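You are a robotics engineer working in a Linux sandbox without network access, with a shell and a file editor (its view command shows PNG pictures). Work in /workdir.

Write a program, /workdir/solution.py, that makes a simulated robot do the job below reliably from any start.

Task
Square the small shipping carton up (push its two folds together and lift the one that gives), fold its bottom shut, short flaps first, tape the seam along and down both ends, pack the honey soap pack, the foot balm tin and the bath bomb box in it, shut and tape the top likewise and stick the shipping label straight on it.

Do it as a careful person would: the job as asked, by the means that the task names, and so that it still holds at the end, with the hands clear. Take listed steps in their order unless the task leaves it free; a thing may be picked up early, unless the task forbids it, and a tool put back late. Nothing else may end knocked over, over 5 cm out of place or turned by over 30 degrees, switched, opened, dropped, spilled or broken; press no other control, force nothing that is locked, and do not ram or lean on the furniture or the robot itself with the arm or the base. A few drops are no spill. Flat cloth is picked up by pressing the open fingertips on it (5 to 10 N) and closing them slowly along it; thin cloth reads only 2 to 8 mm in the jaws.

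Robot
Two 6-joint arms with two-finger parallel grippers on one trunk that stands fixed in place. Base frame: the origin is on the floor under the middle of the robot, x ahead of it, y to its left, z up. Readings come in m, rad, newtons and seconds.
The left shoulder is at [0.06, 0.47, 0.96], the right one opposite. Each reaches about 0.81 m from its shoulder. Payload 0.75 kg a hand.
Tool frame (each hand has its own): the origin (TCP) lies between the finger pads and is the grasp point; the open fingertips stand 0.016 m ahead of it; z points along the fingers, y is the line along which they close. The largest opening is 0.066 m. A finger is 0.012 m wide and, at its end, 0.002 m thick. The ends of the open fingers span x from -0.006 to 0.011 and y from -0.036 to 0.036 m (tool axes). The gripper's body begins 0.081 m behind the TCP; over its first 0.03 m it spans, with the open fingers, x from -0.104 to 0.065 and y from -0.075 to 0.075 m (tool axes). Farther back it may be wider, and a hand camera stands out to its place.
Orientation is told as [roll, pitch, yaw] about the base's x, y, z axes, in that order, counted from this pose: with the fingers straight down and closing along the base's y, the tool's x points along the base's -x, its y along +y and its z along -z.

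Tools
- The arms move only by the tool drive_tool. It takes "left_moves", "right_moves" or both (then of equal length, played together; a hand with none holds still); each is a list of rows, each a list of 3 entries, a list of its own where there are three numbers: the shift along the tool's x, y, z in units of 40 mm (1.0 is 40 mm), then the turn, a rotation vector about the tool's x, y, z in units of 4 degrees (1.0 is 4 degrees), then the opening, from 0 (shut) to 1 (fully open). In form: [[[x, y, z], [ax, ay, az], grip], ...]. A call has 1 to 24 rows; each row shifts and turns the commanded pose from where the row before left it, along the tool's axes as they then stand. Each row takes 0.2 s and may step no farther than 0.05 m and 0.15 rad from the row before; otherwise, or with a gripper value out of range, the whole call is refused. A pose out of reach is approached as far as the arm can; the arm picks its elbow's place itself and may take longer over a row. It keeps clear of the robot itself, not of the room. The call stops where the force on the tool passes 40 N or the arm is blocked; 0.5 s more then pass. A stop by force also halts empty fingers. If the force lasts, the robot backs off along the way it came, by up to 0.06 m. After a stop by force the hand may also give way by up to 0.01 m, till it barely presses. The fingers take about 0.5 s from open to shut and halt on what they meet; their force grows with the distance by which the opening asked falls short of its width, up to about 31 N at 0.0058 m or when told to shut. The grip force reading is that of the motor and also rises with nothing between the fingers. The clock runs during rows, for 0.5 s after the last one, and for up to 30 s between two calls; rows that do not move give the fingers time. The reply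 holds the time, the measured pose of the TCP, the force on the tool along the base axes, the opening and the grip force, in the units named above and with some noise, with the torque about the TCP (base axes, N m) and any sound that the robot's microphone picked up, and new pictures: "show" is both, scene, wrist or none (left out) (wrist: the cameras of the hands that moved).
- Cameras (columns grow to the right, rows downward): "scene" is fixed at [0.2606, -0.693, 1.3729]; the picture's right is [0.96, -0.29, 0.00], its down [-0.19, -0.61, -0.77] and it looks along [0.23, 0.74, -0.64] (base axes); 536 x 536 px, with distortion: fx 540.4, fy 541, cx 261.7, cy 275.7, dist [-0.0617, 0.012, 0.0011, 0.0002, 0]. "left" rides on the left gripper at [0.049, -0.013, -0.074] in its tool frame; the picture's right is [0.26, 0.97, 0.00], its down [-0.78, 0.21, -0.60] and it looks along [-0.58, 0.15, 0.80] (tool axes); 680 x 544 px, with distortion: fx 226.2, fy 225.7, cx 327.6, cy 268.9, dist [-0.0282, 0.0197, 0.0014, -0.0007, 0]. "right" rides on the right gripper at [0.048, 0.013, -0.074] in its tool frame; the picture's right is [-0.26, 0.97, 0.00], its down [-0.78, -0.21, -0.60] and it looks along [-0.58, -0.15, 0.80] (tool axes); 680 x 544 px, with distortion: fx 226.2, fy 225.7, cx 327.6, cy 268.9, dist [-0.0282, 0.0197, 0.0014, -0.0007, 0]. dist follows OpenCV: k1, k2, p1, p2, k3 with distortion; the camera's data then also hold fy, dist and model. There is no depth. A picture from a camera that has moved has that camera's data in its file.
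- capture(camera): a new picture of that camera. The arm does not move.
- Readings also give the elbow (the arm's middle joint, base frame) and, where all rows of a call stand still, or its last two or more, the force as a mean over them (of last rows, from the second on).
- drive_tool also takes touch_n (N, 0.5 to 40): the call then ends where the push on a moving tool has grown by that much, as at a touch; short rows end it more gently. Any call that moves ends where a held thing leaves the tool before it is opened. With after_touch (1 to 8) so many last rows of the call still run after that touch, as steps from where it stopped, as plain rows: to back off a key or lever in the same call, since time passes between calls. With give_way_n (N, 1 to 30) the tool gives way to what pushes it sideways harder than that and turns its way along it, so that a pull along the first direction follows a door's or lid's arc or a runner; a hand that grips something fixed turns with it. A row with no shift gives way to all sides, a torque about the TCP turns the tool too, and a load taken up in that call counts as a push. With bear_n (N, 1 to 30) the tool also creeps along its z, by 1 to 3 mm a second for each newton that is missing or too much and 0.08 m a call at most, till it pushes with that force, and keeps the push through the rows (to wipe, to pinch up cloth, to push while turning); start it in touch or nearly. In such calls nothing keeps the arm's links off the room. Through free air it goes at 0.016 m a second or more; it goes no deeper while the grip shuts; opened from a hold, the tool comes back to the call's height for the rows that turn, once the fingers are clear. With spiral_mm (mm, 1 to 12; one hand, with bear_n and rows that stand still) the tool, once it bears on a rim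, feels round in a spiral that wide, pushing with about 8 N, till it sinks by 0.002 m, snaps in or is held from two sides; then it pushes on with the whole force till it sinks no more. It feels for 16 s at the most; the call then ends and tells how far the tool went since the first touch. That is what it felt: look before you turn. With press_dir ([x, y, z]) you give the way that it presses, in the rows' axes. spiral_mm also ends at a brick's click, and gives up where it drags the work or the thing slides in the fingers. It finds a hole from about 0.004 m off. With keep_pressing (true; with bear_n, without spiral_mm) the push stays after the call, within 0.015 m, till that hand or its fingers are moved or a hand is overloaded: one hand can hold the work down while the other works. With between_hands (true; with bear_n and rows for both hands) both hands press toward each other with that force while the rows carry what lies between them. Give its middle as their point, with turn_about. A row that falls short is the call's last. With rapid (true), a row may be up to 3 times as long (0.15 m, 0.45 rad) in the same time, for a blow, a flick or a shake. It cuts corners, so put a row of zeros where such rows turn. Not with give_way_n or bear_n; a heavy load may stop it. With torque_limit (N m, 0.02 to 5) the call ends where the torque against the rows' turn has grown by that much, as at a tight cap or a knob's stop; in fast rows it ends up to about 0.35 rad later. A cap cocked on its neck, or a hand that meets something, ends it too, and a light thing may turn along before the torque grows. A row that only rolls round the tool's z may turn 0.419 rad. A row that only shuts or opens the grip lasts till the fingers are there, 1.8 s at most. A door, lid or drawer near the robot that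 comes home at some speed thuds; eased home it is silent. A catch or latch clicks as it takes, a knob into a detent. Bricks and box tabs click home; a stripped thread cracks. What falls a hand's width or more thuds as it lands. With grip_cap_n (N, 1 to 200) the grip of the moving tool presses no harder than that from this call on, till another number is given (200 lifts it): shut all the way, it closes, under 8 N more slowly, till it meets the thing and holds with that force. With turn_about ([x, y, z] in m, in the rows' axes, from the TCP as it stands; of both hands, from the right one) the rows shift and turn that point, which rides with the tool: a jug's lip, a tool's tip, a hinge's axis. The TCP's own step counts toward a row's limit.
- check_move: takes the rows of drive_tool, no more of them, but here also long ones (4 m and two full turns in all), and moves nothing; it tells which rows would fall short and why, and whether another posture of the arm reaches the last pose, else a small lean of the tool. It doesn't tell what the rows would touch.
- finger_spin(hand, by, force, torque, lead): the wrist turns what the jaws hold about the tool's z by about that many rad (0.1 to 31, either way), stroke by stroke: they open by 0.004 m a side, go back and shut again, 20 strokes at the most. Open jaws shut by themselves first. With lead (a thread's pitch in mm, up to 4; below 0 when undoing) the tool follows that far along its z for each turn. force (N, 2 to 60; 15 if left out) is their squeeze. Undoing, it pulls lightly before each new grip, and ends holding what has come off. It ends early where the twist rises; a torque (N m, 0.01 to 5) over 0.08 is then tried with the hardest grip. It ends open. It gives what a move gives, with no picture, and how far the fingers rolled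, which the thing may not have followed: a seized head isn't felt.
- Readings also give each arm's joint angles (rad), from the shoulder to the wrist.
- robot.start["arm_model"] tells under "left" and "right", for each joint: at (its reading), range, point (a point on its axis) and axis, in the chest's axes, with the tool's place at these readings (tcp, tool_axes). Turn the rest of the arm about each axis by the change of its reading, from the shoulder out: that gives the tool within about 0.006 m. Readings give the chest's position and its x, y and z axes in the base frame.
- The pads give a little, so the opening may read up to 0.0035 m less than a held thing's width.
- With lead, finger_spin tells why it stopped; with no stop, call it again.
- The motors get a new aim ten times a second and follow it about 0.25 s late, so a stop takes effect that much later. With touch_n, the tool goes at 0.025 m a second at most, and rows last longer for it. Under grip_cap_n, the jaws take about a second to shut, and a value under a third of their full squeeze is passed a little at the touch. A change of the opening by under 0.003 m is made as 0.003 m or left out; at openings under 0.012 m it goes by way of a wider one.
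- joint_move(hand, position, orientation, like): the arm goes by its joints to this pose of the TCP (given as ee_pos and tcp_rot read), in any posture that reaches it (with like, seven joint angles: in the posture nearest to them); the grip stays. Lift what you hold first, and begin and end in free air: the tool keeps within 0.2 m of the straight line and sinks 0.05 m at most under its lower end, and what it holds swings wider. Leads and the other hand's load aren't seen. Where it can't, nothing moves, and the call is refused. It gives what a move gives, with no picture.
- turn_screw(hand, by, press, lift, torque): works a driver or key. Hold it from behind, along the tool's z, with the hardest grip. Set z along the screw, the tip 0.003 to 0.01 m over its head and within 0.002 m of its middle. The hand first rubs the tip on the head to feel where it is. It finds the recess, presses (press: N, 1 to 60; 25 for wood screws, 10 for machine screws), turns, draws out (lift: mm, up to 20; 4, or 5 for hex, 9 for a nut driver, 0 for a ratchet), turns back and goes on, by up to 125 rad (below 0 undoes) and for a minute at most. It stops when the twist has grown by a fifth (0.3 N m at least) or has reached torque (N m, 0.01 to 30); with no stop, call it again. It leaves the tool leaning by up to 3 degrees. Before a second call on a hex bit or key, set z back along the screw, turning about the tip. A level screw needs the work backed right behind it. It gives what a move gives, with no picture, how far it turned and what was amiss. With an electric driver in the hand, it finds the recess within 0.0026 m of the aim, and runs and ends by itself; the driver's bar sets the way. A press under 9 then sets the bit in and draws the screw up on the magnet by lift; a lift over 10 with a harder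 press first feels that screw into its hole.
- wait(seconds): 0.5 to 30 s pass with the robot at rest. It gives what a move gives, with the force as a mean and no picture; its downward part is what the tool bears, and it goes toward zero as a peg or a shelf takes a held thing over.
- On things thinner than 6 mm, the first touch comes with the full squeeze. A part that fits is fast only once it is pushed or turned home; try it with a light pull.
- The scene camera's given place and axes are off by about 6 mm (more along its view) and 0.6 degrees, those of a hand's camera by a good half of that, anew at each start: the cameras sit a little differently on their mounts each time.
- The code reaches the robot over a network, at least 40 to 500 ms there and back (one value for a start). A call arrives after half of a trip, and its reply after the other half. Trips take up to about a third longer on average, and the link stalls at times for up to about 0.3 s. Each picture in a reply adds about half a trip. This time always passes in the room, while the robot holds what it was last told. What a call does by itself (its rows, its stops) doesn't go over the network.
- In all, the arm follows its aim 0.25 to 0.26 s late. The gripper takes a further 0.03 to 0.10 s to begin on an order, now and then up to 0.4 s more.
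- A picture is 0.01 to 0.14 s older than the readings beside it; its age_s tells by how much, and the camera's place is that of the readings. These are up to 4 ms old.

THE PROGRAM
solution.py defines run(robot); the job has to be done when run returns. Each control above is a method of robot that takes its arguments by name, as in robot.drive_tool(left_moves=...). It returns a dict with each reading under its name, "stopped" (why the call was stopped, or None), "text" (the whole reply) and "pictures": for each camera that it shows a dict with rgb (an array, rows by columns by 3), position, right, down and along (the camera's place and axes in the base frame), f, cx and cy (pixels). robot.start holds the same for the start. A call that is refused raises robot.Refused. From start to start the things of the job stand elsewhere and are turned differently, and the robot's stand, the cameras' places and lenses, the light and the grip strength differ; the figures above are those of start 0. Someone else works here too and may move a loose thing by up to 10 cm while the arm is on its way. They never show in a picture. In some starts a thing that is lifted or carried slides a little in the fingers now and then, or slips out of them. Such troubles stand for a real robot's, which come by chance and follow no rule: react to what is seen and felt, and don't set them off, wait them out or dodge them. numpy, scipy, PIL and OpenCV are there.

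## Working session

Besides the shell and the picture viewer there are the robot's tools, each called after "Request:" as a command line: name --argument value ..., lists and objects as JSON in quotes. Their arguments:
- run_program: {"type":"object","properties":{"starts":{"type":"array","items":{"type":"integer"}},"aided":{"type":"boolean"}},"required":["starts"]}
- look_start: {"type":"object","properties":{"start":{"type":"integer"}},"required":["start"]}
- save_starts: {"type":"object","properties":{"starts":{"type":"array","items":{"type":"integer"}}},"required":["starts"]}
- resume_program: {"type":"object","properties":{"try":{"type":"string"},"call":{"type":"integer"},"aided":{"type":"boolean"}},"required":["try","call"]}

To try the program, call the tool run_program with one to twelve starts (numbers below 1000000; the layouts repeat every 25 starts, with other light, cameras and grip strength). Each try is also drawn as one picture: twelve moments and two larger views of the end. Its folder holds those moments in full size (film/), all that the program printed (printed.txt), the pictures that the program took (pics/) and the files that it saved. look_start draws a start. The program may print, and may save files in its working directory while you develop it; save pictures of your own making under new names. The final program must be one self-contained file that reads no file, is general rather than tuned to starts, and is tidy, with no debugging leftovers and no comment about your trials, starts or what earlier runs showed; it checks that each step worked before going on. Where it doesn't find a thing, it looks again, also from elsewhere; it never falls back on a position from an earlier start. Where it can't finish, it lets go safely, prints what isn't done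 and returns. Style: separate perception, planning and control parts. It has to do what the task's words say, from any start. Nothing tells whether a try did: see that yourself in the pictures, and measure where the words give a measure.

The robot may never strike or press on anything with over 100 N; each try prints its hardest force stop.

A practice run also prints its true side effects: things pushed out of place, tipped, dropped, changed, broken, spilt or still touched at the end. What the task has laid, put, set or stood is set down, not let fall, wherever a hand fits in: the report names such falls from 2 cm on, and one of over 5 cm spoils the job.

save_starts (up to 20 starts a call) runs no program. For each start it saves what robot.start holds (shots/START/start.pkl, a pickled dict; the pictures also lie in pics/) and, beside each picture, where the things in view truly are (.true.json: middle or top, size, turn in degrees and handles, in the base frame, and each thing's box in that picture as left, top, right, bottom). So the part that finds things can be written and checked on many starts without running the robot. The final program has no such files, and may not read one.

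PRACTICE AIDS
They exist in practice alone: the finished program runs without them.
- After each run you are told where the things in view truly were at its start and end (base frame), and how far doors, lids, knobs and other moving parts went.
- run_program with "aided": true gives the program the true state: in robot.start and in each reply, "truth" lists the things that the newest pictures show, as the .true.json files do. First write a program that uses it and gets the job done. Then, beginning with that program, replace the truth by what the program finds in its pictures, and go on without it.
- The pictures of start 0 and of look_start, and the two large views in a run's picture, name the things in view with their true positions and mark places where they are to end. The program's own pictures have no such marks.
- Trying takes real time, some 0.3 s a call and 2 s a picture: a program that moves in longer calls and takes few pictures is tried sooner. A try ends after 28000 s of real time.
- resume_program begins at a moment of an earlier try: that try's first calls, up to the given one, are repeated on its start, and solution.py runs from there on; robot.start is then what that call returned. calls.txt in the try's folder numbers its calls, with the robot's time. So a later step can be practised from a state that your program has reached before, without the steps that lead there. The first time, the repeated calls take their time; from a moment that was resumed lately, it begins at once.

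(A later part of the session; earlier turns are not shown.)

```bash
cd /workdir && cat solution.py && cat dev/x1.py && cat src/f_work.py
```

```text
import os,sys
os.environ['OMP_NUM_THREADS']=os.environ['OPENBLAS_NUM_THREADS']='1'
sys.path.insert(0,'/workdir/dev')
import devjob,x1
def run(robot): devjob.go(robot,tries=1,job=x1.J)
from devjob import *
import d_ways,d_plan
class J(DevJob):
    def square_up(s):
        for el,lel,lift in ((50,70,5),(58,70,5),(66,70,5),(58,70,2),(58,62,5),(50,78,5)):
            def way_of(carton):
                seam,R=carton.R[:,0],aim(carton.azimuth+180,el)
                def pose(fold,force): return tip_at(far_fold(carton,fold)+0.0035*seam-0.005*Z,R,OPEN,-force*seam)
                o=pose(2,0).but(0.012*seam); return [o.but(0.035*Z),o,pose(2,2).but(push=-2*seam-3*Z),pose(2,8).but(push=-8*seam-2*Z),pose(lift,8)]
            def stop_of(carton):
                o=stop_pose(carton,lel).but(-0.005*carton.R[:,0],push=(0,0,0)); return [o.but(0.035*Z),o]
            s.note(confirm(s.carton,s.look('scene','right')) or s.carton); c=s.carton; seam=c.R[:,0]
            k=s.plan.pair(s.plan.strokes('left',[stop_of(c)]),lambda stop:s.plan.strokes('right',[way_of(c)],partner=stop))
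            log('##',el,lel,lift,'room',k.room)
            if k.room<=-0.005 or k.way is None: continue
            s.begin(k); s.follow(k,1,step=0.01); found=s.control.press(left=-8*Z,right=-8*Z)
            way=[p.but(found['right']) for p in k.way[2:]]; stop=stop_pose(c,lel).but(found['left'])
            s.control.follow(step=0.008,right=way,left=bracing(stop,way))
            for F in (11,14,17,20,23):
                w=[way[-1].but(push=-F*seam)]; s.control.follow(step=0.004,hold=1,right=w,left=bracing(stop,w))
                s.spy.capture(camera='scene'); T=s.spy.truth; r,l=(s.arm[h].now.tip for h in ('right','left'))
                t=against(c,T).split(' err')[-1].split(' [')[0]; log('  F',F,'R tip',mm((r-c.p)@c.R),'L tip',mm((l-c.p)@c.R),'read %.0f %.0f'%(s.arm['right'].force@seam,s.arm['left'].force@seam),t)
                if float(t.split()[-1].replace('?','0'))>7 or (r-l)@seam<0.362: break
            s.control.follow(step=0.006,right=[way[0],k.way[1]],left=[stop.but(push=(0,0,0)),k.partner.way[1]]); s.follow(k,0)
        raise RuntimeError('done')
from e_ctl import *

# ======================================================================
# Seeing, planning and moving together: the means that all steps share
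# ======================================================================

UNSEEN = np.array([box((172, 1000), (-1000, 1000), (700, 850)), box((600, 1000), (-800, 300), (700, 1020))])
CAMERAS = ("scene",) + HANDS
FOLDING_AZIMUTHS = (-25, -35, -45, -55, -65, -75, -85)
PACKING_AZIMUTHS = (-15, -30, -45, -60, -75, -90)


class Worker:
    """Keeps track of the things, of what the hands hold (in tool axes) and of which hands must not be moved."""

    def __init__(self, robot):
        self.control, self.world, self.plan = Control(robot), World(), None
        self.arm = self.control.arm
        self.held, self.way_back, self.busy, self.unparked = {}, {}, set(), set(GOODS_NAMES)
        self.folding_station = self.packing_station = self.views = None
        self.outcomes = ()

    @property
    def carton(self):
        return self.world.carton

    def note(self, thing):
        self.world.things[thing.name] = thing
        return thing

    def arm_space(self, hand):
        """The blocks of an arm and of what it holds."""
        load = self.held[hand].carried(ORIGIN, self.arm[hand].now).bulk() if hand in self.held else NOTHING
        return np.concatenate([self.arm[hand].blocks(), load])

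    def on_table(self):
        away = {LABEL.name} | {thing.name for thing in self.held.values()}
        return np.concatenate([thing.bulk() for name, thing in self.world.things.items() if name not in away])

    def travel(self, hand, q):
        """Swing an arm through free air to a posture; the other arm gives way if it is idle."""
        arm, other = self.arm[hand], OTHER[hand]
        held = self.held[hand].bulk() if hand in self.held else NOTHING
        if other not in self.busy and clearance(sweep(arm.linkage, q, q, OPEN, held), self.arm_space(other)) < 0.015:
            self.rest(other)
        room = [UNSEEN, TRUNK[:1]] if self.plan is None else [TABLE_TOP, self.plan.fixed, self.on_table()]
        for posture in route(arm.linkage, arm.aim, q, arm.pose.width, np.concatenate(room + [self.arm_space(other)]), held):
            self.control.swing(hand, posture)

    def rest(self, *hands):
        for hand in hands:
            if np.abs(self.arm[hand].aim - REST).max() > 0.01:
                self.travel(hand, REST)

    def look(self, *cameras):
        self.control.wait(0.5)
        arms = np.concatenate([arm.blocks() for arm in self.arm.values()])
        return [self.world.view(arms, camera, *self.control.picture(camera)) for camera in cameras]

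    def looks_around(self, hands):
        """Views from one survey posture after another."""
        for q in SURVEY:
            for hand in hands:
                self.travel(hand, q)
                yield from self.look(hand)
                self.rest(hand) if self.plan else None

    def survey(self):
        """Look at the table from many sides, to correct the arms and cameras and to find everything."""
        self.rest(*HANDS)
        views = self.look(*CAMERAS)
        for hand in HANDS:
            views += self.looks_around([hand])
            self.rest(hand)
        missing = self.world.survey(views)
        if missing:
            raise Failed("not found: " + ", ".join(missing))
        self.plan = Planner(self.world)
        for hand in HANDS:
            self.arm[hand].calibrate(self.plan.linkage[hand])
        self.choose_stations()

    def choose_stations(self):
        """Where the carton is to stand for its short flaps and for packing, once the goods are out of the way."""
        cleared = copy.copy(self.world)
        cleared.things = {name: thing for name, thing in self.world.things.items() if name not in GOODS_NAMES}
        plan, tube = Planner(cleared), Carton().bent(0, 90).standing(np.array([0.39, -0.02]), -50)
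        self.folding_station = plan.station(tube, plan.short_flaps, FOLDING_AZIMUTHS)[0]
        open_box = self.folding_station.folded(range(4), 90).upended().folded([RIGHT, LEFT], SPLAYED)
        self.packing_station = plan.station(open_box.placed(self.folding_station.middle, -50), plan.packing, PACKING_AZIMUTHS)[0]

    def watch(self, point):
        """Views of a point from the scene camera and from both hands, the idle ones brought up to it."""
        for hand in HANDS:
            if hand not in self.busy and hand not in self.held:
                stroke = self.plan.watch(hand, point, np.concatenate([self.on_table(), self.arm_space(OTHER[hand])]))
                if stroke.room > 0:
                    self.begin(stroke, settle=False)
        return self.look(*CAMERAS)

    def find(self, *guesses):
        """A thing that is expected in one of these states, looked for from more and more places."""
        views = self.watch(self.note(guesses[0]).middle)
        more = self.looks_around([hand for hand in HANDS if hand not in self.busy and hand not in self.held])
        while (found := locate(guesses, views)) is None:
            added = list(itertools.islice(more, 2))
            if not added:
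                raise Failed(f"the {guesses[0].name} is not to be found")
            views += added
        self.views = views
        return self.note(found)

    def find_carton(self):
        self.find(*self.outcomes, self.carton)
        self.outcomes = ()

    @contextlib.contextmanager
    def changing(self, *outcomes):
        """Work that should leave the carton in one of these states, the likeliest first; a look tells in which."""
        self.outcomes = outcomes
        yield
        self.find_carton()

    def begin(self, stroke, settle=True):
        """Bring the hands to where a stroke and its partner begin."""
        if stroke.way is None:
            raise Failed("the work is out of reach")
        if stroke.partner is not None and stroke.partner.hand not in self.busy:
            self.begin(stroke.partner)
            if stroke.partner.partner is not None:
                return
        hand, arm, start = stroke.hand, self.arm[stroke.hand], stroke.way[0]
        if np.abs(arm.aim - stroke.postures[0]).max() > 0.15 or not arm.known:
            self.travel(hand, stroke.postures[0])
        self.control.follow(**{hand: start.but(width=arm.pose.width if hand in self.held else None)})
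        if settle:
            self.control.settle(hand)

    def make_way(self, stroke):
        """Get an idle arm out of the space that a stroke needs."""
        if stroke.room <= 0:
            raise Failed("the work is out of reach")
        self.rest(*(hand for hand in HANDS if hand not in stroke.hands | self.busy
                    and clearance(self.arm_space(hand), stroke.swept) < 0.025))

    def ready(self, name, planning):
        """Bring the hands to the start of a stroke on a thing, and correct the stroke by a look from there."""
        for _ in range(4):
            thing = self.world.things[name]
            stroke = planning(thing)
            self.make_way(stroke)
            self.begin(stroke)
            seen = confirm(thing, self.look(*CAMERAS))
            if seen is None:
                self.find(*thing.lies())
            elif (stroke := planning(self.note(seen))).room > 0:
                self.begin(stroke)
                return stroke
        raise Failed(f"the {name} does not stay in reach")

    def follow(self, stroke, part, **options):
        """Take a hand along a part of its stroke, and its partner along the same part."""
        self.control.follow(**{one.hand: one.way[part] for one in (stroke, stroke.partner) if one}, **options)

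    def take(self, name, planning):
        """Grip one of the goods and lift it; the stroke that goes on from there."""
        stroke = self.ready(name, planning)
        hand, (_, grip, lifted) = stroke.hand, stroke.way[:3]
        self.control.follow(step=0.01, **{hand: grip})
        self.control.grip(**{hand: 0.0})
        self.check_grip(hand, lifted.width - 0.004)
        self.held[hand], self.way_back[hand] = stroke.places[0].carried(grip, ORIGIN), stroke
        self.arm[hand].load = GOODS_WEIGHT, np.zeros(3)
        return stroke

    def check_grip(self, hand, width):
        if abs(self.arm[hand].width - width) > 0.007:
            raise Failed(f"the {hand} hand does not hold what it should")

    def let_go(self, hand, width):
        self.control.grip(**{hand: width})
        self.held.pop(hand, None)
        self.arm[hand].load = None

    def put_back(self, hand):
        """Lower what a hand holds onto the place that it was taken from."""
        arm, stroke = self.arm[hand], self.way_back[hand]
        above, grip, high = stroke.way[:3]
        self.travel(hand, stroke.postures[2])
        self.control.settle(hand)
        self.control.follow(**{hand: grip.toward(high, 0.5).but(width=0.0)})
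        arm.load = min(arm.load, GUN_HALF_LIFTED, key=lambda load: load[0])
        self.control.follow(step=0.008, **{hand: grip.but(0.004 * Z, 0.0)})
        arm.load = None
        self.let_go(hand, grip.width)
        self.control.follow(**{hand: above.but(0.04 * Z)})

    def move_good(self, name, planning):
        stroke = self.take(name, planning)
        hand, way = stroke.hand, stroke.way
        self.control.follow(**{hand: [pose.but(width=0.0) for pose in way[2:-2]]})
        self.check_grip(hand, way[-1].width - 0.004)
        self.control.settle(hand)
        self.control.follow(step=0.01, **{hand: way[-2].but(width=0.0)})
        self.let_go(hand, way[-1].width + 0.003)
        self.control.follow(**{hand: way[-1].but(width=way[-1].width + 0.003)})
        return self.note(stroke.places[-1])

    def parking(self, good):
        return self.plan.parking(good, self.packing_station, self.unparked)

    def parked(self, good):
        """Whether one of the goods lies beside the carton's stations, where it can be packed from."""
        station = self.packing_station
        return (good.p[1] > station.middle[1] + 0.18
                and self.plan.packing_in(good, station, self.plan.arrangement(station), self.unparked).room > ENOUGH / 2)

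    def park(self, name):
        """Put one of the goods aside on the table."""
        for _ in range(3):
            if self.parked(self.find(*self.move_good(name, self.parking).resting().lies())):
                return

    def clear_table(self):
        """Put the goods aside, the leftmost first, unless they lie as well where they are."""
        for good in sorted((thing for name, thing in self.world.things.items() if name in GOODS_NAMES), key=lambda one: -one.p[1]):
            stroke = self.parking(good)
            if stroke.room > 0 and not (self.parked(good) and np.linalg.norm(good.p[:2] - ASIDE) <
                                        np.linalg.norm(stroke.places[-1].p[:2] - ASIDE) + 0.04):
                self.park(good.name)
            self.unparked.discard(good.name)

    def pinch(self, *strokes):
        """Close the hands on the flaps that they stand over."""
        self.control.follow(step=0.01, **{stroke.hand: stroke.way[1] for stroke in strokes})
        self.control.grip(**{stroke.hand: 0.0 for stroke in strokes})

    def lug(self, stroke):
        """Move the carton, or its flaps, by one pinch or by two."""
        strokes = [one for one in (stroke, stroke.partner) if one]
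        self.pinch(*strokes)
        self.control.follow(step=0.012, angle=0.06, hold=2,
                            **{one.hand: [pose.but(width=0.0) for pose in one.way[2:-1]] for one in strokes})
        self.control.grip(**{one.hand: PINCH_OPENING for one in strokes})
        self.follow(stroke, -1)

    def drag(self, stroke):
        hand, way = stroke.hand, stroke.way
        self.control.follow(step=0.01, **{hand: way[1]})
        found = self.control.press(**{hand: -7 * Z})[hand]
        pull = 3 * (way[-2].p - way[1].p) / max(0.02, np.linalg.norm(way[-2].p - way[1].p))
        self.control.follow(step=0.01, **{hand: [pose.but(found, push=pull - 7 * Z) for pose in way[2:-1]]})
        self.control.follow(**{hand: self.arm[hand].now.but(0.05 * Z, 0.0)})

    def clamp(self, stroke):
        """Move the shut carton between the two hands."""
        self.follow(stroke, slice(1, 3), step=0.008, hold=2)
        self.follow(stroke, slice(3, -2), step=0.012, angle=0.07, hold=1)
        self.follow(stroke, slice(-2, None), step=0.01)

    def bring(self, work, azimuths, goal=None):
        """Move the carton until a piece of work can be done where it is, by way of a goal if one is given."""
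        for attempt in range(9):
            room = self.plan.room_for(self.carton, work)
            arrived = goal is not None and apart(spot_of(self.carton), spot_of(goal)) < 0.012
            if room > (0.0 if arrived or attempt > 4 else ENOUGH):
                return
            if goal is None or arrived:
                goal, most = self.plan.station(self.carton, work, azimuths)
                if most <= max(room + 0.002, 0.0):
                    break
            stroke = self.ready("carton", lambda carton: self.plan.moving(carton, carton.placed(goal.middle, goal.azimuth)))
            with self.changing(stroke.places[-1]):
                (self.drag if self.carton.flat else self.clamp if self.carton.shut else self.lug)(stroke)
        if self.plan.room_for(self.carton, work) <= 0:
            raise Failed("the carton cannot be brought into reach")
```

```bash
cd /workdir && cat src/g_job.py
```

```text
from f_work import *

# ======================================================================
# The job, step by step
# ======================================================================

SQUARE = 68
ATTEMPTS = 5
RIPS_ON_AN_END = 2
EMPTY = 0.012
LYING_AZIMUTHS = (-110, -100, -90, -80, -70, -60)
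SEALING_AZIMUTHS = (-20, -28, -36, -44, -52)


class Job(Worker):
    """Each step starts from what is known of the things, so that it can be taken up again after a failure."""

    def __init__(self, robot):
        super().__init__(robot)
        self.gun_home = self.arrangement = None

    def square_up(self):
        for _ in range(5):
            if self.carton.flat:
                self.bring(lambda carton: self.plan.squaring(carton, self.folding_station), LYING_AZIMUTHS)
                stroke = self.ready("carton", self.plan.opening)
                with self.changing(self.carton.bent(0, 20), self.carton.bent(0, 40)):
                    self.open_out(stroke)
            elif self.carton.fold < SQUARE:
                stroke = self.ready("carton", self.plan.bending)
                slid = self.carton.at(self.carton.p - 0.025 * self.carton.R[:, 0])
                with self.changing(slid.bent(0, 90), self.carton.bent(0, 65), self.carton.bent(0, 40)):
                    self.bend(stroke)
            else:
                return
        raise Failed("the carton does not stay open")

    def open_out(self, stroke):
        """Push the two folds together, and lift the far one."""
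        self.follow(stroke, 1, step=0.01)
        found = self.control.press(left=-8 * Z, right=-8 * Z)
        way = [pose.but(found["right"]) for pose in stroke.way[2:]]
        self.control.follow(step=0.008, right=way, left=bracing(stop_pose(self.carton, 70).but(found["left"]), way))
        self.control.follow(left=stroke.partner.way[0], right=way[-1].but(0.04 * Z))

    def bend(self, stroke):
        """Open the carton far beyond square, so that it springs back to square."""
        carton = self.carton
        half, square, beyond = bending_ways(carton)
        self.follow(stroke, 1, step=0.01)
        found = self.control.press(left=-8 * Z)["left"]
        stop, *leaving = (pose.but(found) for pose in stop_leaving_way(carton))
        first = stop_pose(carton, 70).but(found) if carton.fold < 45 else stop
        self.control.follow(step=0.01, right=half[2:], left=bracing(first, half[2:]))
        self.control.follow(step=0.01, angle=0.15, right=square, left=bracing(stop, square))
        found = self.control.press(0.008, right=beyond[0].push - square[-1].push)["right"]
        self.control.follow(left=leaving)
        self.control.follow(step=0.008, right=[pose.but(found) for pose in beyond])

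    def stand_up(self):
        """Stand the squared carton on its top flaps."""
        def standing_up(carton):
            return self.plan.standing_up(carton, self.folding_station)

        for _ in range(3):
            if self.carton.R[2, 2] > 0.9:
                return
            if standing_up(self.carton).room <= 0:
                self.bring(lambda carton: iter([standing_up(carton)]), LYING_AZIMUTHS)
            stroke = self.ready("carton", standing_up)
            with self.changing(stroke.places[-1]):
                self.lug(stroke)
        raise Failed("the carton does not stand")

    def fold_short_flaps(self):
        for _ in range(6):
            sides = [side for side in (NEAR, FAR) if self.carton.flap(side) < LEVEL]
            if not sides:
                return
            self.bring(self.plan.short_flaps, FOLDING_AZIMUTHS)
            if len(sides) == 2 and abs(self.carton.fold - 90) > 3:
                stroke = self.ready("carton", self.plan.truing)
                with self.changing(stroke.places[-1].bent(0, 90)):
                    self.lug(stroke)
            else:
                stroke = self.ready("carton", lambda carton: self.plan.short_flap(carton, sides[0]))
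                with self.changing(self.carton.folded(sides[0], 90)):
                    self.hook(stroke)
                self.note(self.carton.folded(sides[0], short_flap_angle(self.carton, sides[0], self.views)))
        raise Failed("the short flaps do not stay down")

    def crease(self, hand, way, braced=True):
        """Push a flap over; the other hand holds against it."""
        brace = {OTHER[hand]: bracing(self.arm[OTHER[hand]].pose, way)} if braced else {}
        self.control.steer(unit((way[3].tip - way[0].tip) * (1, 1, 0)), **{hand: way}, **brace)
        self.control.follow(step=0.008, **{one: poses[-1] for one, poses in {hand: way, **brace}.items()})

    def hook(self, stroke):
        hand, brace = stroke.hand, stroke.partner
        self.pinch(brace)
        grip = self.arm[brace.hand].pose
        self.crease(hand, stroke.way[1:])
        self.control.wait(4)
        back = [pose.but(push=(0, 0, 0)) for pose in stroke.way[-2::-1]]
        self.control.follow(**{hand: back, brace.hand: bracing(grip, back)})
        self.control.grip(**{brace.hand: PINCH_OPENING})
        self.control.follow(**{brace.hand: brace.way[0]})

    def fold_long_flaps(self):
        for _ in range(3):
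            if self.carton.shut:
                return
            self.bring(self.plan.sealing, SEALING_AZIMUTHS)
            stroke = self.ready("carton", self.plan.long_flaps)
            with self.changing(*(self.carton.folded(sides, AJAR) for sides in ([RIGHT, LEFT], RIGHT, LEFT))):
                self.fork(stroke.partner.partner, stroke.partner, stroke)
        raise Failed("the long flaps do not stay down")

    def fork(self, pinch, first, second):
        """Fold one long flap and then the other, and keep both down for a while."""
        if pinch:
            self.pinch(pinch)
        self.crease(first.hand, first.way[1:], braced=pinch is not None)
        self.control.press(0.006, **{first.hand: -8 * Z})
        if pinch:
            self.control.grip(left=PINCH_OPENING)
            self.control.follow(left=pinch.way[0])
        self.busy.add(first.hand)
        self.begin(second)
        self.crease(second.hand, second.way[1:])
        self.control.press(0.006, **{second.hand: -6 * Z})
        self.control.wait(4)
        self.busy.clear()
        self.control.follow(step=0.01, **{one.hand: one.way[-1].back(0.08).but(push=(0, 0, 0)) for one in (first, second)})

    def fetch_gun(self):
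        arm, (_, grip, high) = self.arm["right"], self.ready(GUN.name, self.plan.fetching).way
        self.gun_home = self.gun_home or self.world.things[GUN.name]
        self.control.follow(step=0.01, right=grip)
        self.control.grip(right=0.0)
        self.check_grip("right", GUN_HANDLE)
        self.held["right"], self.way_back["right"] = self.plan.gun, self.plan.fetching(self.gun_home)
        arm.load = GUN_HALF_LIFTED
        self.control.follow(step=0.01, right=grip.but(0.08 * Z, 0.0))
        arm.load = GUN_LIFTED
        self.control.follow(step=0.012, right=high.but(width=0.0))
        self.check_grip("right", GUN_HANDLE)

    def stow_gun(self):
        """See to it that the gun lies where it was first taken from, also if it has slipped out of the hand."""
        for _ in range(3):
            if "right" in self.held:
                self.put_back("right")
            gun = self.note(confirm(self.gun_home, self.look(*CAMERAS)) or self.find(self.gun_home))
            if np.linalg.norm(gun.blocks() - self.gun_home.blocks(), axis=-1).max() < 0.04:
                return
            self.fetch_gun()
        raise Failed("the tape gun is not in its place")

    def sight_gun(self):
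        """Bring the gun upright to the carton's far end, and see how it hangs in the hand."""
        for _ in range(3):
            gun, stroke = self.plan.gun, self.plan.taping(self.carton.folded(range(4), 90))
            self.make_way(stroke)
            self.begin(stroke)
            self.busy, hand = {"right"}, self.arm["right"].now
            self.held["right"] = self.plan.gun = gun_in_view(gun, hand, self.watch(gun.carried(ORIGIN, hand).p + 0.04 * Z))
            if self.plan.room_for(self.carton, self.plan.sealing) <= 0:
                raise Failed("the seam is out of reach as the tape gun hangs")
            if np.linalg.norm(self.plan.gun.p - gun.p) < 0.02:
                return
        raise Failed("the tape gun does not stay put in the hand")

    def set_roller(self, leg):
        """Bring the roller onto the card for a leg of the taping stroke; the way over which it is to roll."""
        coming, rolling = tape_ways(self.carton, self.held["right"])[leg]
        self.control.follow(step=0.012, right=coming)
        self.control.press(0.035, right=rolling[0].push)
        way = unit(rolling[0].push)
        found = way * ((self.arm["right"].pose.p - rolling[0].p) @ way)
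        gun = self.held["right"]
        self.held["right"] = gun.at(gun.p - found @ rolling[0].R)
        return [pose.but(found) for pose in rolling]

    def roll_end(self, leg):
        """Roll the tape onto an end wall; until it has been heard to unwind far enough, go over it again and harder."""
        before = self.control.rips
        way = self.set_roller(leg)
        for harder, poses in ((1.0, way), (1.3, way[::-1] + way)):
            self.control.follow(step=0.005, right=[pose.but(push=harder * pose.push) for pose in poses])
            if self.control.rips - before >= RIPS_ON_AN_END:
                return

    def tape(self):
        """Hold the long flaps shut, and roll the tape up the far end, along the seam and down the near end."""
        self.bring(self.plan.sealing, SEALING_AZIMUTHS)
        self.fetch_gun()
        self.sight_gun()
        hold = self.ready("carton", self.plan.hold)
        self.follow(hold, slice(1, None), step=0.006)
        self.control.press(0.008, left=-16 * Z)
        self.busy = set(HANDS)
        self.outcomes = (self.carton.folded([RIGHT, LEFT], AJAR),)
        carton = self.find(self.carton.folded(range(4), 90))
        steady = self.plan.steady(carton, self.plan.taping(carton))
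        self.roll_end(0)
        top = self.set_roller(1)
        self.control.follow(step=0.007, right=top[:2])
        self.busy = {"right"}
        self.control.follow(left=hold.way[0])
        self.begin(steady)
        self.follow(steady, slice(1, None), step=0.01)
        self.control.press(0.008, left=-12 * Z)
        for pose in top[2:]:
            self.control.follow(step=0.007, right=pose)
        self.roll_end(2)
        self.control.follow(step=0.012, right=tape_ways(carton, self.held["right"])[3][0])
        self.control.follow(left=steady.way[1::-1])
        self.busy.clear()

    def finish_seam(self):
        """Put the gun away and look at the seam; where it is bare, tape it again."""
        for _ in range(3):
            self.stow_gun()
            self.find(self.carton.folded([RIGHT, LEFT], 90), self.carton.folded([RIGHT, LEFT], AJAR))
            if min(self.carton.flap([RIGHT, LEFT])) > LEVEL and untaped(self.carton, self.views) < 0.35:
                self.gun_home, self.outcomes = None, ()
                return
            self.tape()
        raise Failed("the tape does not lie on the seam")

    def turn_over(self):
        for _ in range(3):
            if not self.carton.shut:
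                return
            self.bring(lambda carton: iter([self.plan.turning(carton)]), (-65, -50, -35, -20))
            stroke = self.ready("carton", self.plan.turning)
            with self.changing(stroke.places[-1].upended()):
                self.clamp(stroke)
        raise Failed("the carton does not turn over")

    def splay(self):
        """Bend the long flaps outward, to make room for the hand."""
        for _ in range(3):
            if max(self.carton.flap([RIGHT, LEFT])) < -25:
                return
            self.bring(lambda carton: iter([self.plan.splaying(carton)]), (-60, -45, -30, -15, 0))
            stroke = self.ready("carton", self.plan.splaying)
            with self.changing(self.carton.folded([RIGHT, LEFT], SPLAYED)):
                self.lug(stroke)
        raise Failed("the long flaps do not stay open")

    def pack_one(self, name):
        def planning(good):
            return self.plan.packing_in(good, self.carton, self.arrangement)

        def packing(carton):
            yield Stroke(self.plan.arranging(carton, self.arrangement))
            yield self.plan.packing_in(self.world.things[name], carton, self.arrangement)

        if planning(self.world.things[name]).room <= 0 and not self.parked(self.world.things[name]):
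            self.park(name)
        self.bring(packing, PACKING_AZIMUTHS, self.packing_station)
        good = self.move_good(name, planning)
        from_above = self.look(*HANDS)
        self.find_carton()
        if shows_inside(self.carton, good, from_above + self.views):
            del self.world.things[name]
        else:
            self.find(*good.resting().lies())

    def pack(self):
        self.splay()
        self.arrangement = self.arrangement or self.plan.arrangement(self.packing_station)
        for name in 2 * GOODS_NAMES:
            if name in self.world.things:
                self.pack_one(name)
        if set(GOODS_NAMES) & set(self.world.things):
            raise Failed("not all goods are in the carton")

    def lay_label(self):
        self.world.take_label(self.find(self.world.things[LABEL.name]))
        self.bring(self.plan.labelling, (-45, -30, -15, 0, -60))
        peel = self.ready(LABEL.name, lambda label: self.plan.peeling(label, self.carton))
        self.control.follow(step=0.008, left=peel.way[1:3])
        self.control.grip(left=0.0)
        self.control.follow(step=0.006, left=[pose.but(width=0.0) for pose in peel.way[3:]])
        self.held["left"] = label_in_hand(self.world.things[LABEL.name], peel.way[2])
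        lay = self.plan.laying(self.carton, self.held["left"])
        self.begin(lay)
        self.control.follow(step=0.005, left=lay.way[1:-3])
        self.busy.add("left")
        self.dab(self.plan.dabbing(self.carton, DABS[:1], lay), stay=True)
        self.let_go("left", lay.way[-3].width)
        self.control.follow(step=0.005, left=lay.way[-3:])
        self.busy.clear()
        self.control.follow(right=self.arm["right"].pose.but(0.03 * Z, push=(0, 0, 0)))

    def press_label(self):
        self.rest("left")
        self.dab(self.plan.dabbing(self.carton, DABS))
        label = self.find(label_place(self.carton)).carried(label_place(self.carton), ORIGIN)
        if abs(wrap(azimuth_of(label.R[:, 0]), 180)) > 8 or np.linalg.norm(label.p) > 0.04:
            raise Failed("the label does not lie straight on the carton")

    def dab(self, stroke, stay=False):
        self.begin(stroke)
        for above, spot in zip(stroke.way[1::3], stroke.way[2::3]):
            self.control.follow(step=0.01, right=[above, spot])
            self.control.press(0.008, right=-8 * Z)
            if not stay:
                self.control.follow(right=above)

    def free_hands(self):
        """Let go of the work, back off from it, and put back what is still held."""
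        self.busy.clear()
        self.control.wait(1)
        for hand, arm in self.arm.items():
            if hand not in self.held or arm.width < EMPTY:
                self.let_go(hand, max(arm.pose.width, min(arm.width + 0.02, OPEN)))
            with contextlib.suppress(Failed):
                self.control.follow(**{hand: arm.now.back(0.03).but(0.03 * Z, arm.pose.width)})
        for hand in list(self.held):
            self.put_back(hand)

    def recover(self):
        """After a failure, see where the carton and the things that were in the hands have got to."""
        handled = [self.world.things[thing.name] for thing in self.held.values()]
        self.free_hands()
        if self.plan:
            self.find_carton()
        for thing in handled:
            if thing.name in GOODS_NAMES and self.arrangement and shows_inside(self.carton, thing, self.views):
                del self.world.things[thing.name]
            else:
                self.find(*thing.lies())

    def withdraw(self):
        self.free_hands()
        self.rest(*HANDS)

    def steps(self):
        closing = [("fold the short flaps", self.fold_short_flaps), ("fold the long flaps", self.fold_long_flaps),
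                   ("tape the seam", self.tape), ("put the gun back and check the seam", self.finish_seam)]
        return ([("find the things", self.survey), ("make room", self.clear_table),
                 ("square the carton up", self.square_up), ("stand it up", self.stand_up)]
                + [(words + " of the bottom", step) for words, step in closing]
                + [("turn the carton over", self.turn_over), ("pack the goods", self.pack)]
                + [(words + " of the top", step) for words, step in closing]
                + [("lay the label on the carton", self.lay_label), ("press the label on", self.press_label),
                   ("take the hands away", lambda: self.rest(*HANDS))])

    def attempt(self, words, step):
        """Whether a step comes off, if need be after getting free of a failure."""
        for attempt in range(ATTEMPTS):
            try:
                if attempt:
                    self.recover()
                step()
                return True
            except (Failed, self.control.robot.Refused) as failure:
                print(f"Trouble in the step '{words}': {failure}")
        return False


def run(robot):
    job = Job(robot)
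    steps = job.steps()
    for done, (words, step) in enumerate(steps):
        if not job.attempt(words, step):
            job.attempt("let go", job.withdraw)
            print("Not done: " + "; ".join(words for words, _ in steps[done:]))
            return
    print("The carton is packed, taped and labelled.")
```

```bash
cd /workdir && cat src/d_ways.py
```

```text
from c_see import *

# ======================================================================
# Planning: the ways of the hands for each piece of work
#
# A way is a list of poses that begins in free air. Where a piece of work
# can be done in several ways, they come in the order of preference.
# ======================================================================

PINCH_OPENING = 0.036
FRICTION_RADIUS = 0.15
GUN_HANG = 51.2 * DEG
GUN_GRIP = np.array([-0.195, 0.032, -0.007])
ROLLER_IN_HAND = np.array([0.164, 0.032, 0.119])
ROLLER_RADIUS = 0.012
GUN_HANDLE = 0.02
TURNING_AXIS = -0.028
LABEL_ASIDE = 0.032
LABEL_DROOP = 13 * DEG
LABEL_HANG = 33
CREASE_FORCE = (6.0, 6.0, 4.5, 4.5)


def ramp(value, *points):
    """Piecewise linear through (value, result) points."""
    return np.interp(value, *zip(*points))


def steps(first, last, size):
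    return np.linspace(first, last, 1 + max(1, int(np.ceil(abs(last - first) / size))))


def carry(thing, goal, lift, flip=np.zeros(3)):
    """A thing's places as it is lifted, turned by flip about its own axes, and set down at the goal."""
    yaw = azimuth_of((goal.R @ (thing.R @ turn(flip)).T)[:, 0]) * DEG
    shift = goal.middle - thing.middle
    size = max(np.linalg.norm(shift) / 0.06, abs(yaw) / 0.3, np.linalg.norm(flip) / 0.3, 1)
    aloft = [thing.centred(thing.middle + f * shift, about_z(f * yaw) @ thing.R @ turn(f * flip)) for f in steps(0, 1, 1 / size)]
    return [thing] + [place.resting(TABLE + lift) for place in aloft[:-1] + [goal]] + [goal]


def holding(grip, places):
    """The poses of a hand that keeps its grip on a thing through its places."""
    return [grip.carried(places[0], place) for place in places]


def bracing(pose, way):
    """The poses of a hand that stays where it is and takes up the level pushes of the other hand's way."""
    return [pose.but(push=pose.push - other.push * (1, 1, 0)) for other in way]


def watch_ways(hand, point):
    """Where a hand's camera has a point in the part of its picture that the fingers leave free."""
    toward = azimuth_of(point - SHOULDER[hand])
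    for distance, elevation, swerve in itertools.product((0.22, 0.3, 0.38), (58, 45, 72, 30), (0, 25, -25)):
        yield [Pose(point, aim(toward + SIDE[hand] * swerve, elevation), OPEN).back(distance)]


def twins(good):
    """The good with its axes turned in each way that leaves its shape as it is."""
    return [good.at(good.p, good.R @ about_z(a * DEG)) for a in range(0, 360, good.symmetry or 30)]


def grip_on(good, tilt):
    """A grip across the top of one of the goods, along its y, with the wrist tilted toward its x."""
    R = good.R @ axes(-np.sin(tilt * DEG) * X - np.cos(tilt * DEG) * Z, X)
    return tip_at(good.p + (good.shape[..., 2].max() - 0.015) * good.R[:, 2], R, np.ptp(good.shape[..., 1]) + 0.004)


def transfer_way(grip, places):
    """Come from above, take a thing through its places, and leave upward."""
    way = holding(grip, places)
    return [grip.but(0.06 * Z, OPEN), grip.but(width=OPEN)] + way[1:] + [way[-2].but(0.02 * Z)]


def slots(carton, good, arrangement):
    """Places for one of the goods in the carton, out of the short flaps' sweep, and the grips that fit in there.

    The hand leans toward the carton's middle, both across and along the seam.
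    """
    end, side = arrangement
    for along, across in {SOAP.name: ((-0.03, -0.027), (-0.03, 0.027)), TIN.name: ((0.03, -0.033 * side),),
                          BOMB.name: ((0.028, 0.033 * side),)}[good.name]:
        R = carton.R @ about_y((-8 if end * along > 0 else 4) * DEG) @ about_z(-np.sign(across) * 90 * DEG)
        goal = good.centred(carton.middle + carton.R @ (end * along, across, 0), R).resting(TABLE + 2 * CARD + 0.006)
        yield goal, grip_on(goal, 20)


def drag_ways(places, pin):
    """Slide the flat carton under the shut fingertips, pressed on a point that is counted from its middle."""
    points = [np.append((place.middle + place.R @ pin)[:2], TABLE + 2 * CARD + 0.002) for place in places]
    for yaw in (0, 90, -90, 180):
        way = [tip_at(point, aim(yaw, 90), 0.0) for point in points]
        yield [way[0].but(0.05 * Z)] + way + [way[-1].but(0.05 * Z)]


def trailing_places(carton, pin, yaw):
    """The flat carton's places as it swings round behind a point that is dragged sideways."""
    pivot = carton.middle - carton.R @ pin * FRICTION_RADIUS ** 2 / (pin @ pin)
    return [carton.carried(Pose(pivot, np.eye(3)), Pose(pivot, about_z(a * DEG))) for a in steps(0, yaw, 6)]


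def stop_pose(carton, elevation):
    """The left fingertips on the table, against the lying carton's near fold."""
    c, s = np.cos(elevation * DEG), np.sin(elevation * DEG)
    point = carton.p - (LENGTH / 2 + CARD * np.sin(carton.fold * DEG) + 0.011 * s) * carton.R[:, 0]
    return tip_at(np.append(point[:2], TABLE + 0.006 * c), aim(carton.azimuth, elevation), OPEN, -4 * Z)


def stop_way(carton):
    outside = stop_pose(carton, 70 if carton.fold < 45 else 45).but(-0.005 * carton.R[:, 0], push=(0, 0, 0))
    return [outside.but(0.035 * Z), outside]


def stop_leaving_way(carton):
    """The stop at the upright near wall, and its way out from under that wall before it leans over."""
    stop, seam = stop_pose(carton.bent(0, 90), 45), carton.R[:, 0]
    return [stop, stop.but(-0.015 * seam + 0.03 * Z, push=(0, 0, 0)), stop.but(-0.12 * seam + 0.16 * Z, push=(0, 0, 0))]


def far_fold(carton, fold):
    """Where the far and the left wall of the lying carton meet when it is opened to an angle."""
    return carton.p + carton.R @ (LENGTH / 2 * X + WIDTH * heading(fold))


def opening_way(carton):
    """Push the far fold toward the near one and lift it, so that the creases give and it stays a little open."""
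    seam, R = carton.R[:, 0], aim(carton.azimuth + 180, 50)

    def pose(fold, force):
        return tip_at(far_fold(carton, fold) + 0.0035 * seam - 0.005 * Z, R, OPEN, -force * seam)

    outside, leaving = pose(2, 0).but(0.012 * seam), pose(22, 0).but(0.025 * seam)
    return ([outside.but(0.035 * Z), outside, pose(2, 2).but(push=-2 * seam - 3 * Z), pose(2, 11).but(push=-11 * seam - 2 * Z)]
            + [pose(a, ramp(a, (25, 11), (60, 7))) for a in (5, 10, 20, 30, 45, 60, 45, 30)] + [pose(24, 2), leaving])


def straddle_pose(carton, fold, push=(0, 0)):
    """The right hand astride the far fold, one finger on the far wall and one on the left wall."""
    seam = carton.R[:, 0]
    place = far_fold(carton, fold) - ramp(fold, (70, 0.03), (92, 0.022), (135, 0.002)) * seam + 0.007 * Z
    return Pose(place, aim(carton.azimuth + 180, 70, 90), OPEN, -push[0] * seam - push[1] * Z)


def bending_ways(carton):
    """The three parts of opening the carton wide: half way, to square, and beyond so that it comes back square."""
    seam, start = carton.R[:, 0], min(carton.fold, 85)
    beside = straddle_pose(carton, start).but(0.02 * seam + 0.003 * Z)
    half = [beside.but(0.04 * Z), beside] + [straddle_pose(carton, a, (4, 0)) for a in steps(start, max(start, 50), 10)]
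    square = [straddle_pose(carton, a, (5, ramp(a, (80, 0), (92, 10)))) for a in steps(max(start, 50), 92, 10)]
    beyond = [straddle_pose(carton, a, (ramp(a, (92, 5), (105, 1), (135, 4)), ramp(a, (100, 20), (115, 8), (137, 13))))
              for a in steps(92, 137, 8)]
    back = [straddle_pose(carton, a).but(0.004 * Z) for a in (135, 120, 105)]
    return half, square, beyond + back + [back[-1].but(0.05 * Z)]


def pinch_ways(carton, side, places=(0.0,), tilts=(0, 20, -20, 35, -35)):
    """Onto a flap's free edge, at a place along its hinge."""
    hinge, along, _ = carton.hinge(side)
    outward, _ = carton.flap_axes(side, carton.flap(side))
    for tilt, place, facing in itertools.product(np.array(tilts) * DEG, places, (1, -1)):
        R = axes(np.sin(tilt) * along - np.cos(tilt) * outward, facing * along)
        grip = Pose(hinge + 0.06 * outward + place * along, R, PINCH_OPENING)
        yield [grip.but(0.04 * outward), grip]


def lugging_way(pinch, places):
    """Pinch a flap and take the carton through its places by it."""
    return pinch[:1] + holding(pinch[1], places) + [pinch[0].carried(places[0], places[-1])]


def shaping_ways(shapes, side):
    """Pinch a flap and keep hold of it while the carton goes through these shapes."""
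    for ways in zip(*(pinch_ways(shape, side) for shape in shapes)):
        yield ways[0][:1] + [way[1] for way in ways] + ways[-1][:1]


def corner_ways(places, hand, elevations, height, force):
    """The open fingertips astride an upright corner, so that two hands hold the shut carton along its diagonal."""
    side = SIDE[hand]
    point = side * ((LENGTH / 2 + CARD) * X - (WIDTH / 2 + CARD) * Y + OPEN / 2 * heading(125)) + height * Z

    def pose(place, elevation, facing, gap=0.0):
        ahead, tips = side * place.R @ heading(145), facing * place.R @ heading(55)
        down = np.tan(elevation * DEG) * (tips * tips[2] - Z)
        return tip_at(place.middle + place.R @ point - (gap + 0.008 * np.sin(np.arctan(np.linalg.norm(down)))) * ahead,
                      axes(ahead + down, cross(tips, ahead + down)), OPEN, (gap == 0) * force * side * place.R @ heading(162))

    for how in itertools.product(elevations, (1, -1)):
        first, last = ([pose(place, *how, 0.04).but(0.04 * Z), pose(place, *how, 0.008)] for place in (places[0], places[-1]))
        yield first + [pose(place, *how) for place in places] + last[::-1]


def turning_places(carton, sense):
    """The carton's places as it is lifted off its open flaps, turned over about its diagonal and set down."""
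    axis = Pose(carton.middle + TURNING_AXIS * Z, np.eye(3))
    places = [carton.carried(axis, Pose(np.append(axis.p[:2], TABLE + 0.18), turn(sense * a * carton.R @ heading(145))))
              for a in steps(0, np.pi, 0.3)]
    return [carton] + places + [places[-1].resting(TABLE + 0.002)]


def finger_on_flap(carton, side, angle, radius, elevation, lean, facing):
    """A fingertip just over a flap's outer face. The hand comes from outside and leans along the hinge."""
    hinge, along, out = carton.hinge(side)
    outward, face = carton.flap_axes(side, angle)
    ahead = -np.cos(elevation * DEG) * out - np.sin(elevation * DEG) * Z
    R = axes(np.cos(lean * DEG) * ahead - np.sin(lean * DEG) * along, facing * along)
    return tip_at(hinge + radius * outward + 0.003 * face, R), R[:, 1] * np.sign(-R[:, 1] @ out)


def creasing_push(carton, side, angle):
    """The push that folds a flap on to an angle."""
    return -ramp(angle - carton.flap(side), (0, 0), (15, CREASE_FORCE[side])) * carton.flap_axes(side, angle)[1]


def hook_way(carton, side):
    """Bend a short flap far into the carton, so that it stays level. The outer finger's pad does not slide on the card
    and so keeps the carton square. The hand leans to the right, for which its tips keep to the left."""
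    facing, way = 1 if side == NEAR else -1, []
    for a in steps(min(carton.flap(side), 80) - 12, 162, 15):
        pose, inward = finger_on_flap(carton, side, a, ramp(a, (30, 0.062), (90, 0.052), (162, 0.049)),
                                      ramp(a, (0, 70), (45, 75), (90, 85), (135, 88), (160, 98)), 32 * facing, facing)
        way.append(pose.but(0.015 * inward + 0.048 * carton.across, 0.03, creasing_push(carton, side, a)))
    return [way[0].back(0.03)] + way


def fork_pose(carton, side, place, width, *finger):
    pose, inward = finger_on_flap(carton, side, *finger)
    return pose.but(place * carton.R[:, 0] - width / 2 * inward, width)


def fork_ways(carton, side, place):
    """Fold a long flap down with the upper finger; the lower one ends against the wall."""
    out = carton.wall(side)[2]
    for lean, facing in itertools.product((0, 20, -20, 35, -35), (1, -1)):
        way = [fork_pose(carton, side, place, ramp(a, (-30, 0.03), (20, OPEN)), a, ramp(a, (20, 0.062), (50, 0.049), (90, 0.047)),
                         ramp(a, (-45, 25), (0, 40), (20, 50)), lean, facing).but(push=creasing_push(carton, side, a))
               for a in steps(min(carton.flap(side), 60) - 15, 90, 13)]
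        yield [way[0].but(0.01 * out + 0.02 * Z)] + way + [way[-1].but(-0.003 * out)]


def steady_ways(carton):
    """Hold the shut carton by its left top edge, clear of the tape."""
    out = carton.wall(LEFT)[2]
    for lean, place, facing in itertools.product((0, 20, 35), (0.04, 0.0), (1, -1)):
        pose = fork_pose(carton, LEFT, place, 0.045, 90, 0.032, 48, lean, facing)
        yield [pose.but(0.02 * out + 0.04 * Z), pose.but(0.01 * out + 0.02 * Z), pose]


def hold_ways(carton):
    """Close both long flaps with one finger on each, near the end where the tape arrives last."""
    seam = carton.R[:, 0]
    for lean, facing in itertools.product((0.0, 0.15, 0.3), (-1, 1)):
        way = [tip_at(seam_point(carton, -0.07, 0, 0.064 * np.cos(a * DEG)),
                      axes(ramp(a, (50, lean + 0.3), (80, lean)) * seam - Z, facing * seam),
                      min(OPEN, 2 * (0.079 - 0.064 * np.sin(a * DEG)))) for a in steps(45, 90, 10)]
        yield [way[0].back(0.04)] + way


def gun_ways(gun):
    """Onto the lying gun's handle from above, and up until the gun hangs free."""
    for swerve in (0, 6, -6, 12, -12):
        grip = Pose(gun.p + gun.R @ GUN_GRIP, axes(-Z, gun.R @ heading(swerve)), 0.046)
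        yield [grip.but(0.07 * Z), grip, grip.but(0.26 * Z)]


def gun_in_hand():
    """The tape gun in tool axes, as it hangs from a hand that took it from above."""
    nose = np.array([np.sin(GUN_HANG), 0, np.cos(GUN_HANG)])
    return GUN_FROM_AHEAD.at(ROLLER_IN_HAND, np.stack([nose, -Y, cross(nose, -Y)], 1))


def tape_ways(carton, gun):
    """The legs of a taping stroke for a gun given in tool axes: up the far wall, along the top, down the near wall.

    Each leg is the way up to where the roller is just off the card, and the way over which it rolls.
    """
    seam, end = carton.R[:, 0], LENGTH / 2 + CARD + ROLLER_RADIUS

    def roller(along, up, lean, push=(0, 0)):
        c, s = np.cos(lean * DEG), np.sin(lean * DEG)
        nose, roll = s * seam - c * Z, c * seam + s * Z
        R = np.stack([nose, roll, cross(nose, roll)], 1) @ gun.R.T
        return Pose(seam_point(carton, along, 0, up) - R @ gun.p, R, 0.0, push[0] * seam + push[1] * Z)

    far = ([roller(end + 0.015, 0.06, -5).but(-0.03 * carton.across), roller(end + 0.022, -0.02, -8), roller(end + 0.012, -0.063, -10)],
           [roller(end, up, -10, (-force, 0)) for up, force in ((-0.063, 6.5), (-0.012, 6.5), (-0.003, 4))])
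    top = ([roller(end + 0.003, 0.022, -8), roller(0.106, 0.024, -6), roller(0.106, 0.017, -5)],
           [roller(along, ROLLER_RADIUS, lean, (0, -8)) for along, lean in ((0.106, -5), (0.055, 0), (-0.005, 8), (-0.055, 10), (-0.107, 10))])
    near = ([roller(-0.107, 0.022, 35), roller(-end - 0.012, 0.022, 50), roller(-end - 0.012, -0.006, 53)],
            [roller(-end, up, 53, (6.5, 0)) for up in (-0.006, -0.065)])
    return far, top, near, ([roller(-0.15, -0.065, 40), roller(-0.18, -0.03, 25), roller(-0.19, 0.04, 10)], [])


def peeling_ways(label):
    """Onto the label's free end, and up and over the feeder so that it peels off."""
    ahead = label.R[:, 0]
    for swerve, elevation, roll in itertools.product((0, -20, -35, 20), (20, 30), (-90, 90)):
        R = aim(azimuth_of(ahead), elevation, roll)
        grip = Pose(label.p - 0.055 * ahead + 0.005 * Z, R @ about_y(swerve * DEG * np.sign(R[2, 1])), 0.024)
        yield ([grip.but(-0.035 * ahead + 0.04 * Z), grip.but(-0.03 * ahead + 0.012 * Z), grip]
               + [grip.but(x * ahead + z * Z) for x, z in ((0.002, 0.015), (0.012, 0.04), (0.025, 0.07), (0.025, 0.1), (0, 0.15))])


def label_in_hand(label, grip):
    """The peeled label in tool axes: it stands out from between the pads, and droops."""
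    R = label.R @ about_y(np.arccos(abs(grip.R[2, 1])) + LABEL_DROOP)
    return label.at(grip.p + 0.055 * R[:, 0], R).carried(grip, ORIGIN)


def label_place(carton):
    """The label as it is to lie on the carton: along the seam, on the left flap."""
    return LABEL.at(seam_point(carton, 0, LABEL_ASIDE), carton.R)


def laying_way(carton, label):
    """Touch down with the far end of a label given in tool axes, lower the held end round it, and draw the fingers out."""
    seam, end = carton.R[:, 0], label_place(carton).p + 0.057 * carton.R[:, 0]
    R = carton.R @ about_y(LABEL_HANG * DEG) @ label.R.T
    arc = [Pose(end + 0.111 * (np.sin(a * DEG) * Z - np.cos(a * DEG) * seam) + 0.002 * Z, R, 0.0) for a in steps(LABEL_HANG, 6, 9)]
    loose = arc[-1].but(0.004 * Z, 0.012)
    return [arc[0].but(0.04 * Z)] + arc + [loose, loose.but(-0.04 * seam + 0.006 * Z), loose.but(-0.05 * seam + 0.07 * Z)]


def dabbing_ways(carton, places):
    """The shut fingertips over places along the label, and down on each."""
    label = label_place(carton)
    for elevation, swerve, roll in itertools.product((60, 48), (20, 0, 40), (0, 180, 90, -90)):
        R = aim(carton.azimuth + 90 + swerve, elevation, roll)
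        spots = [tip_at(label.p + label.R @ (along, across, 0.003), R, 0.0) for along, across in places]
        yield [spots[0].but(0.05 * Z)] + [spot.but(lift * Z) for spot in spots for lift in (0.014, 0.0, 0.014)]
```

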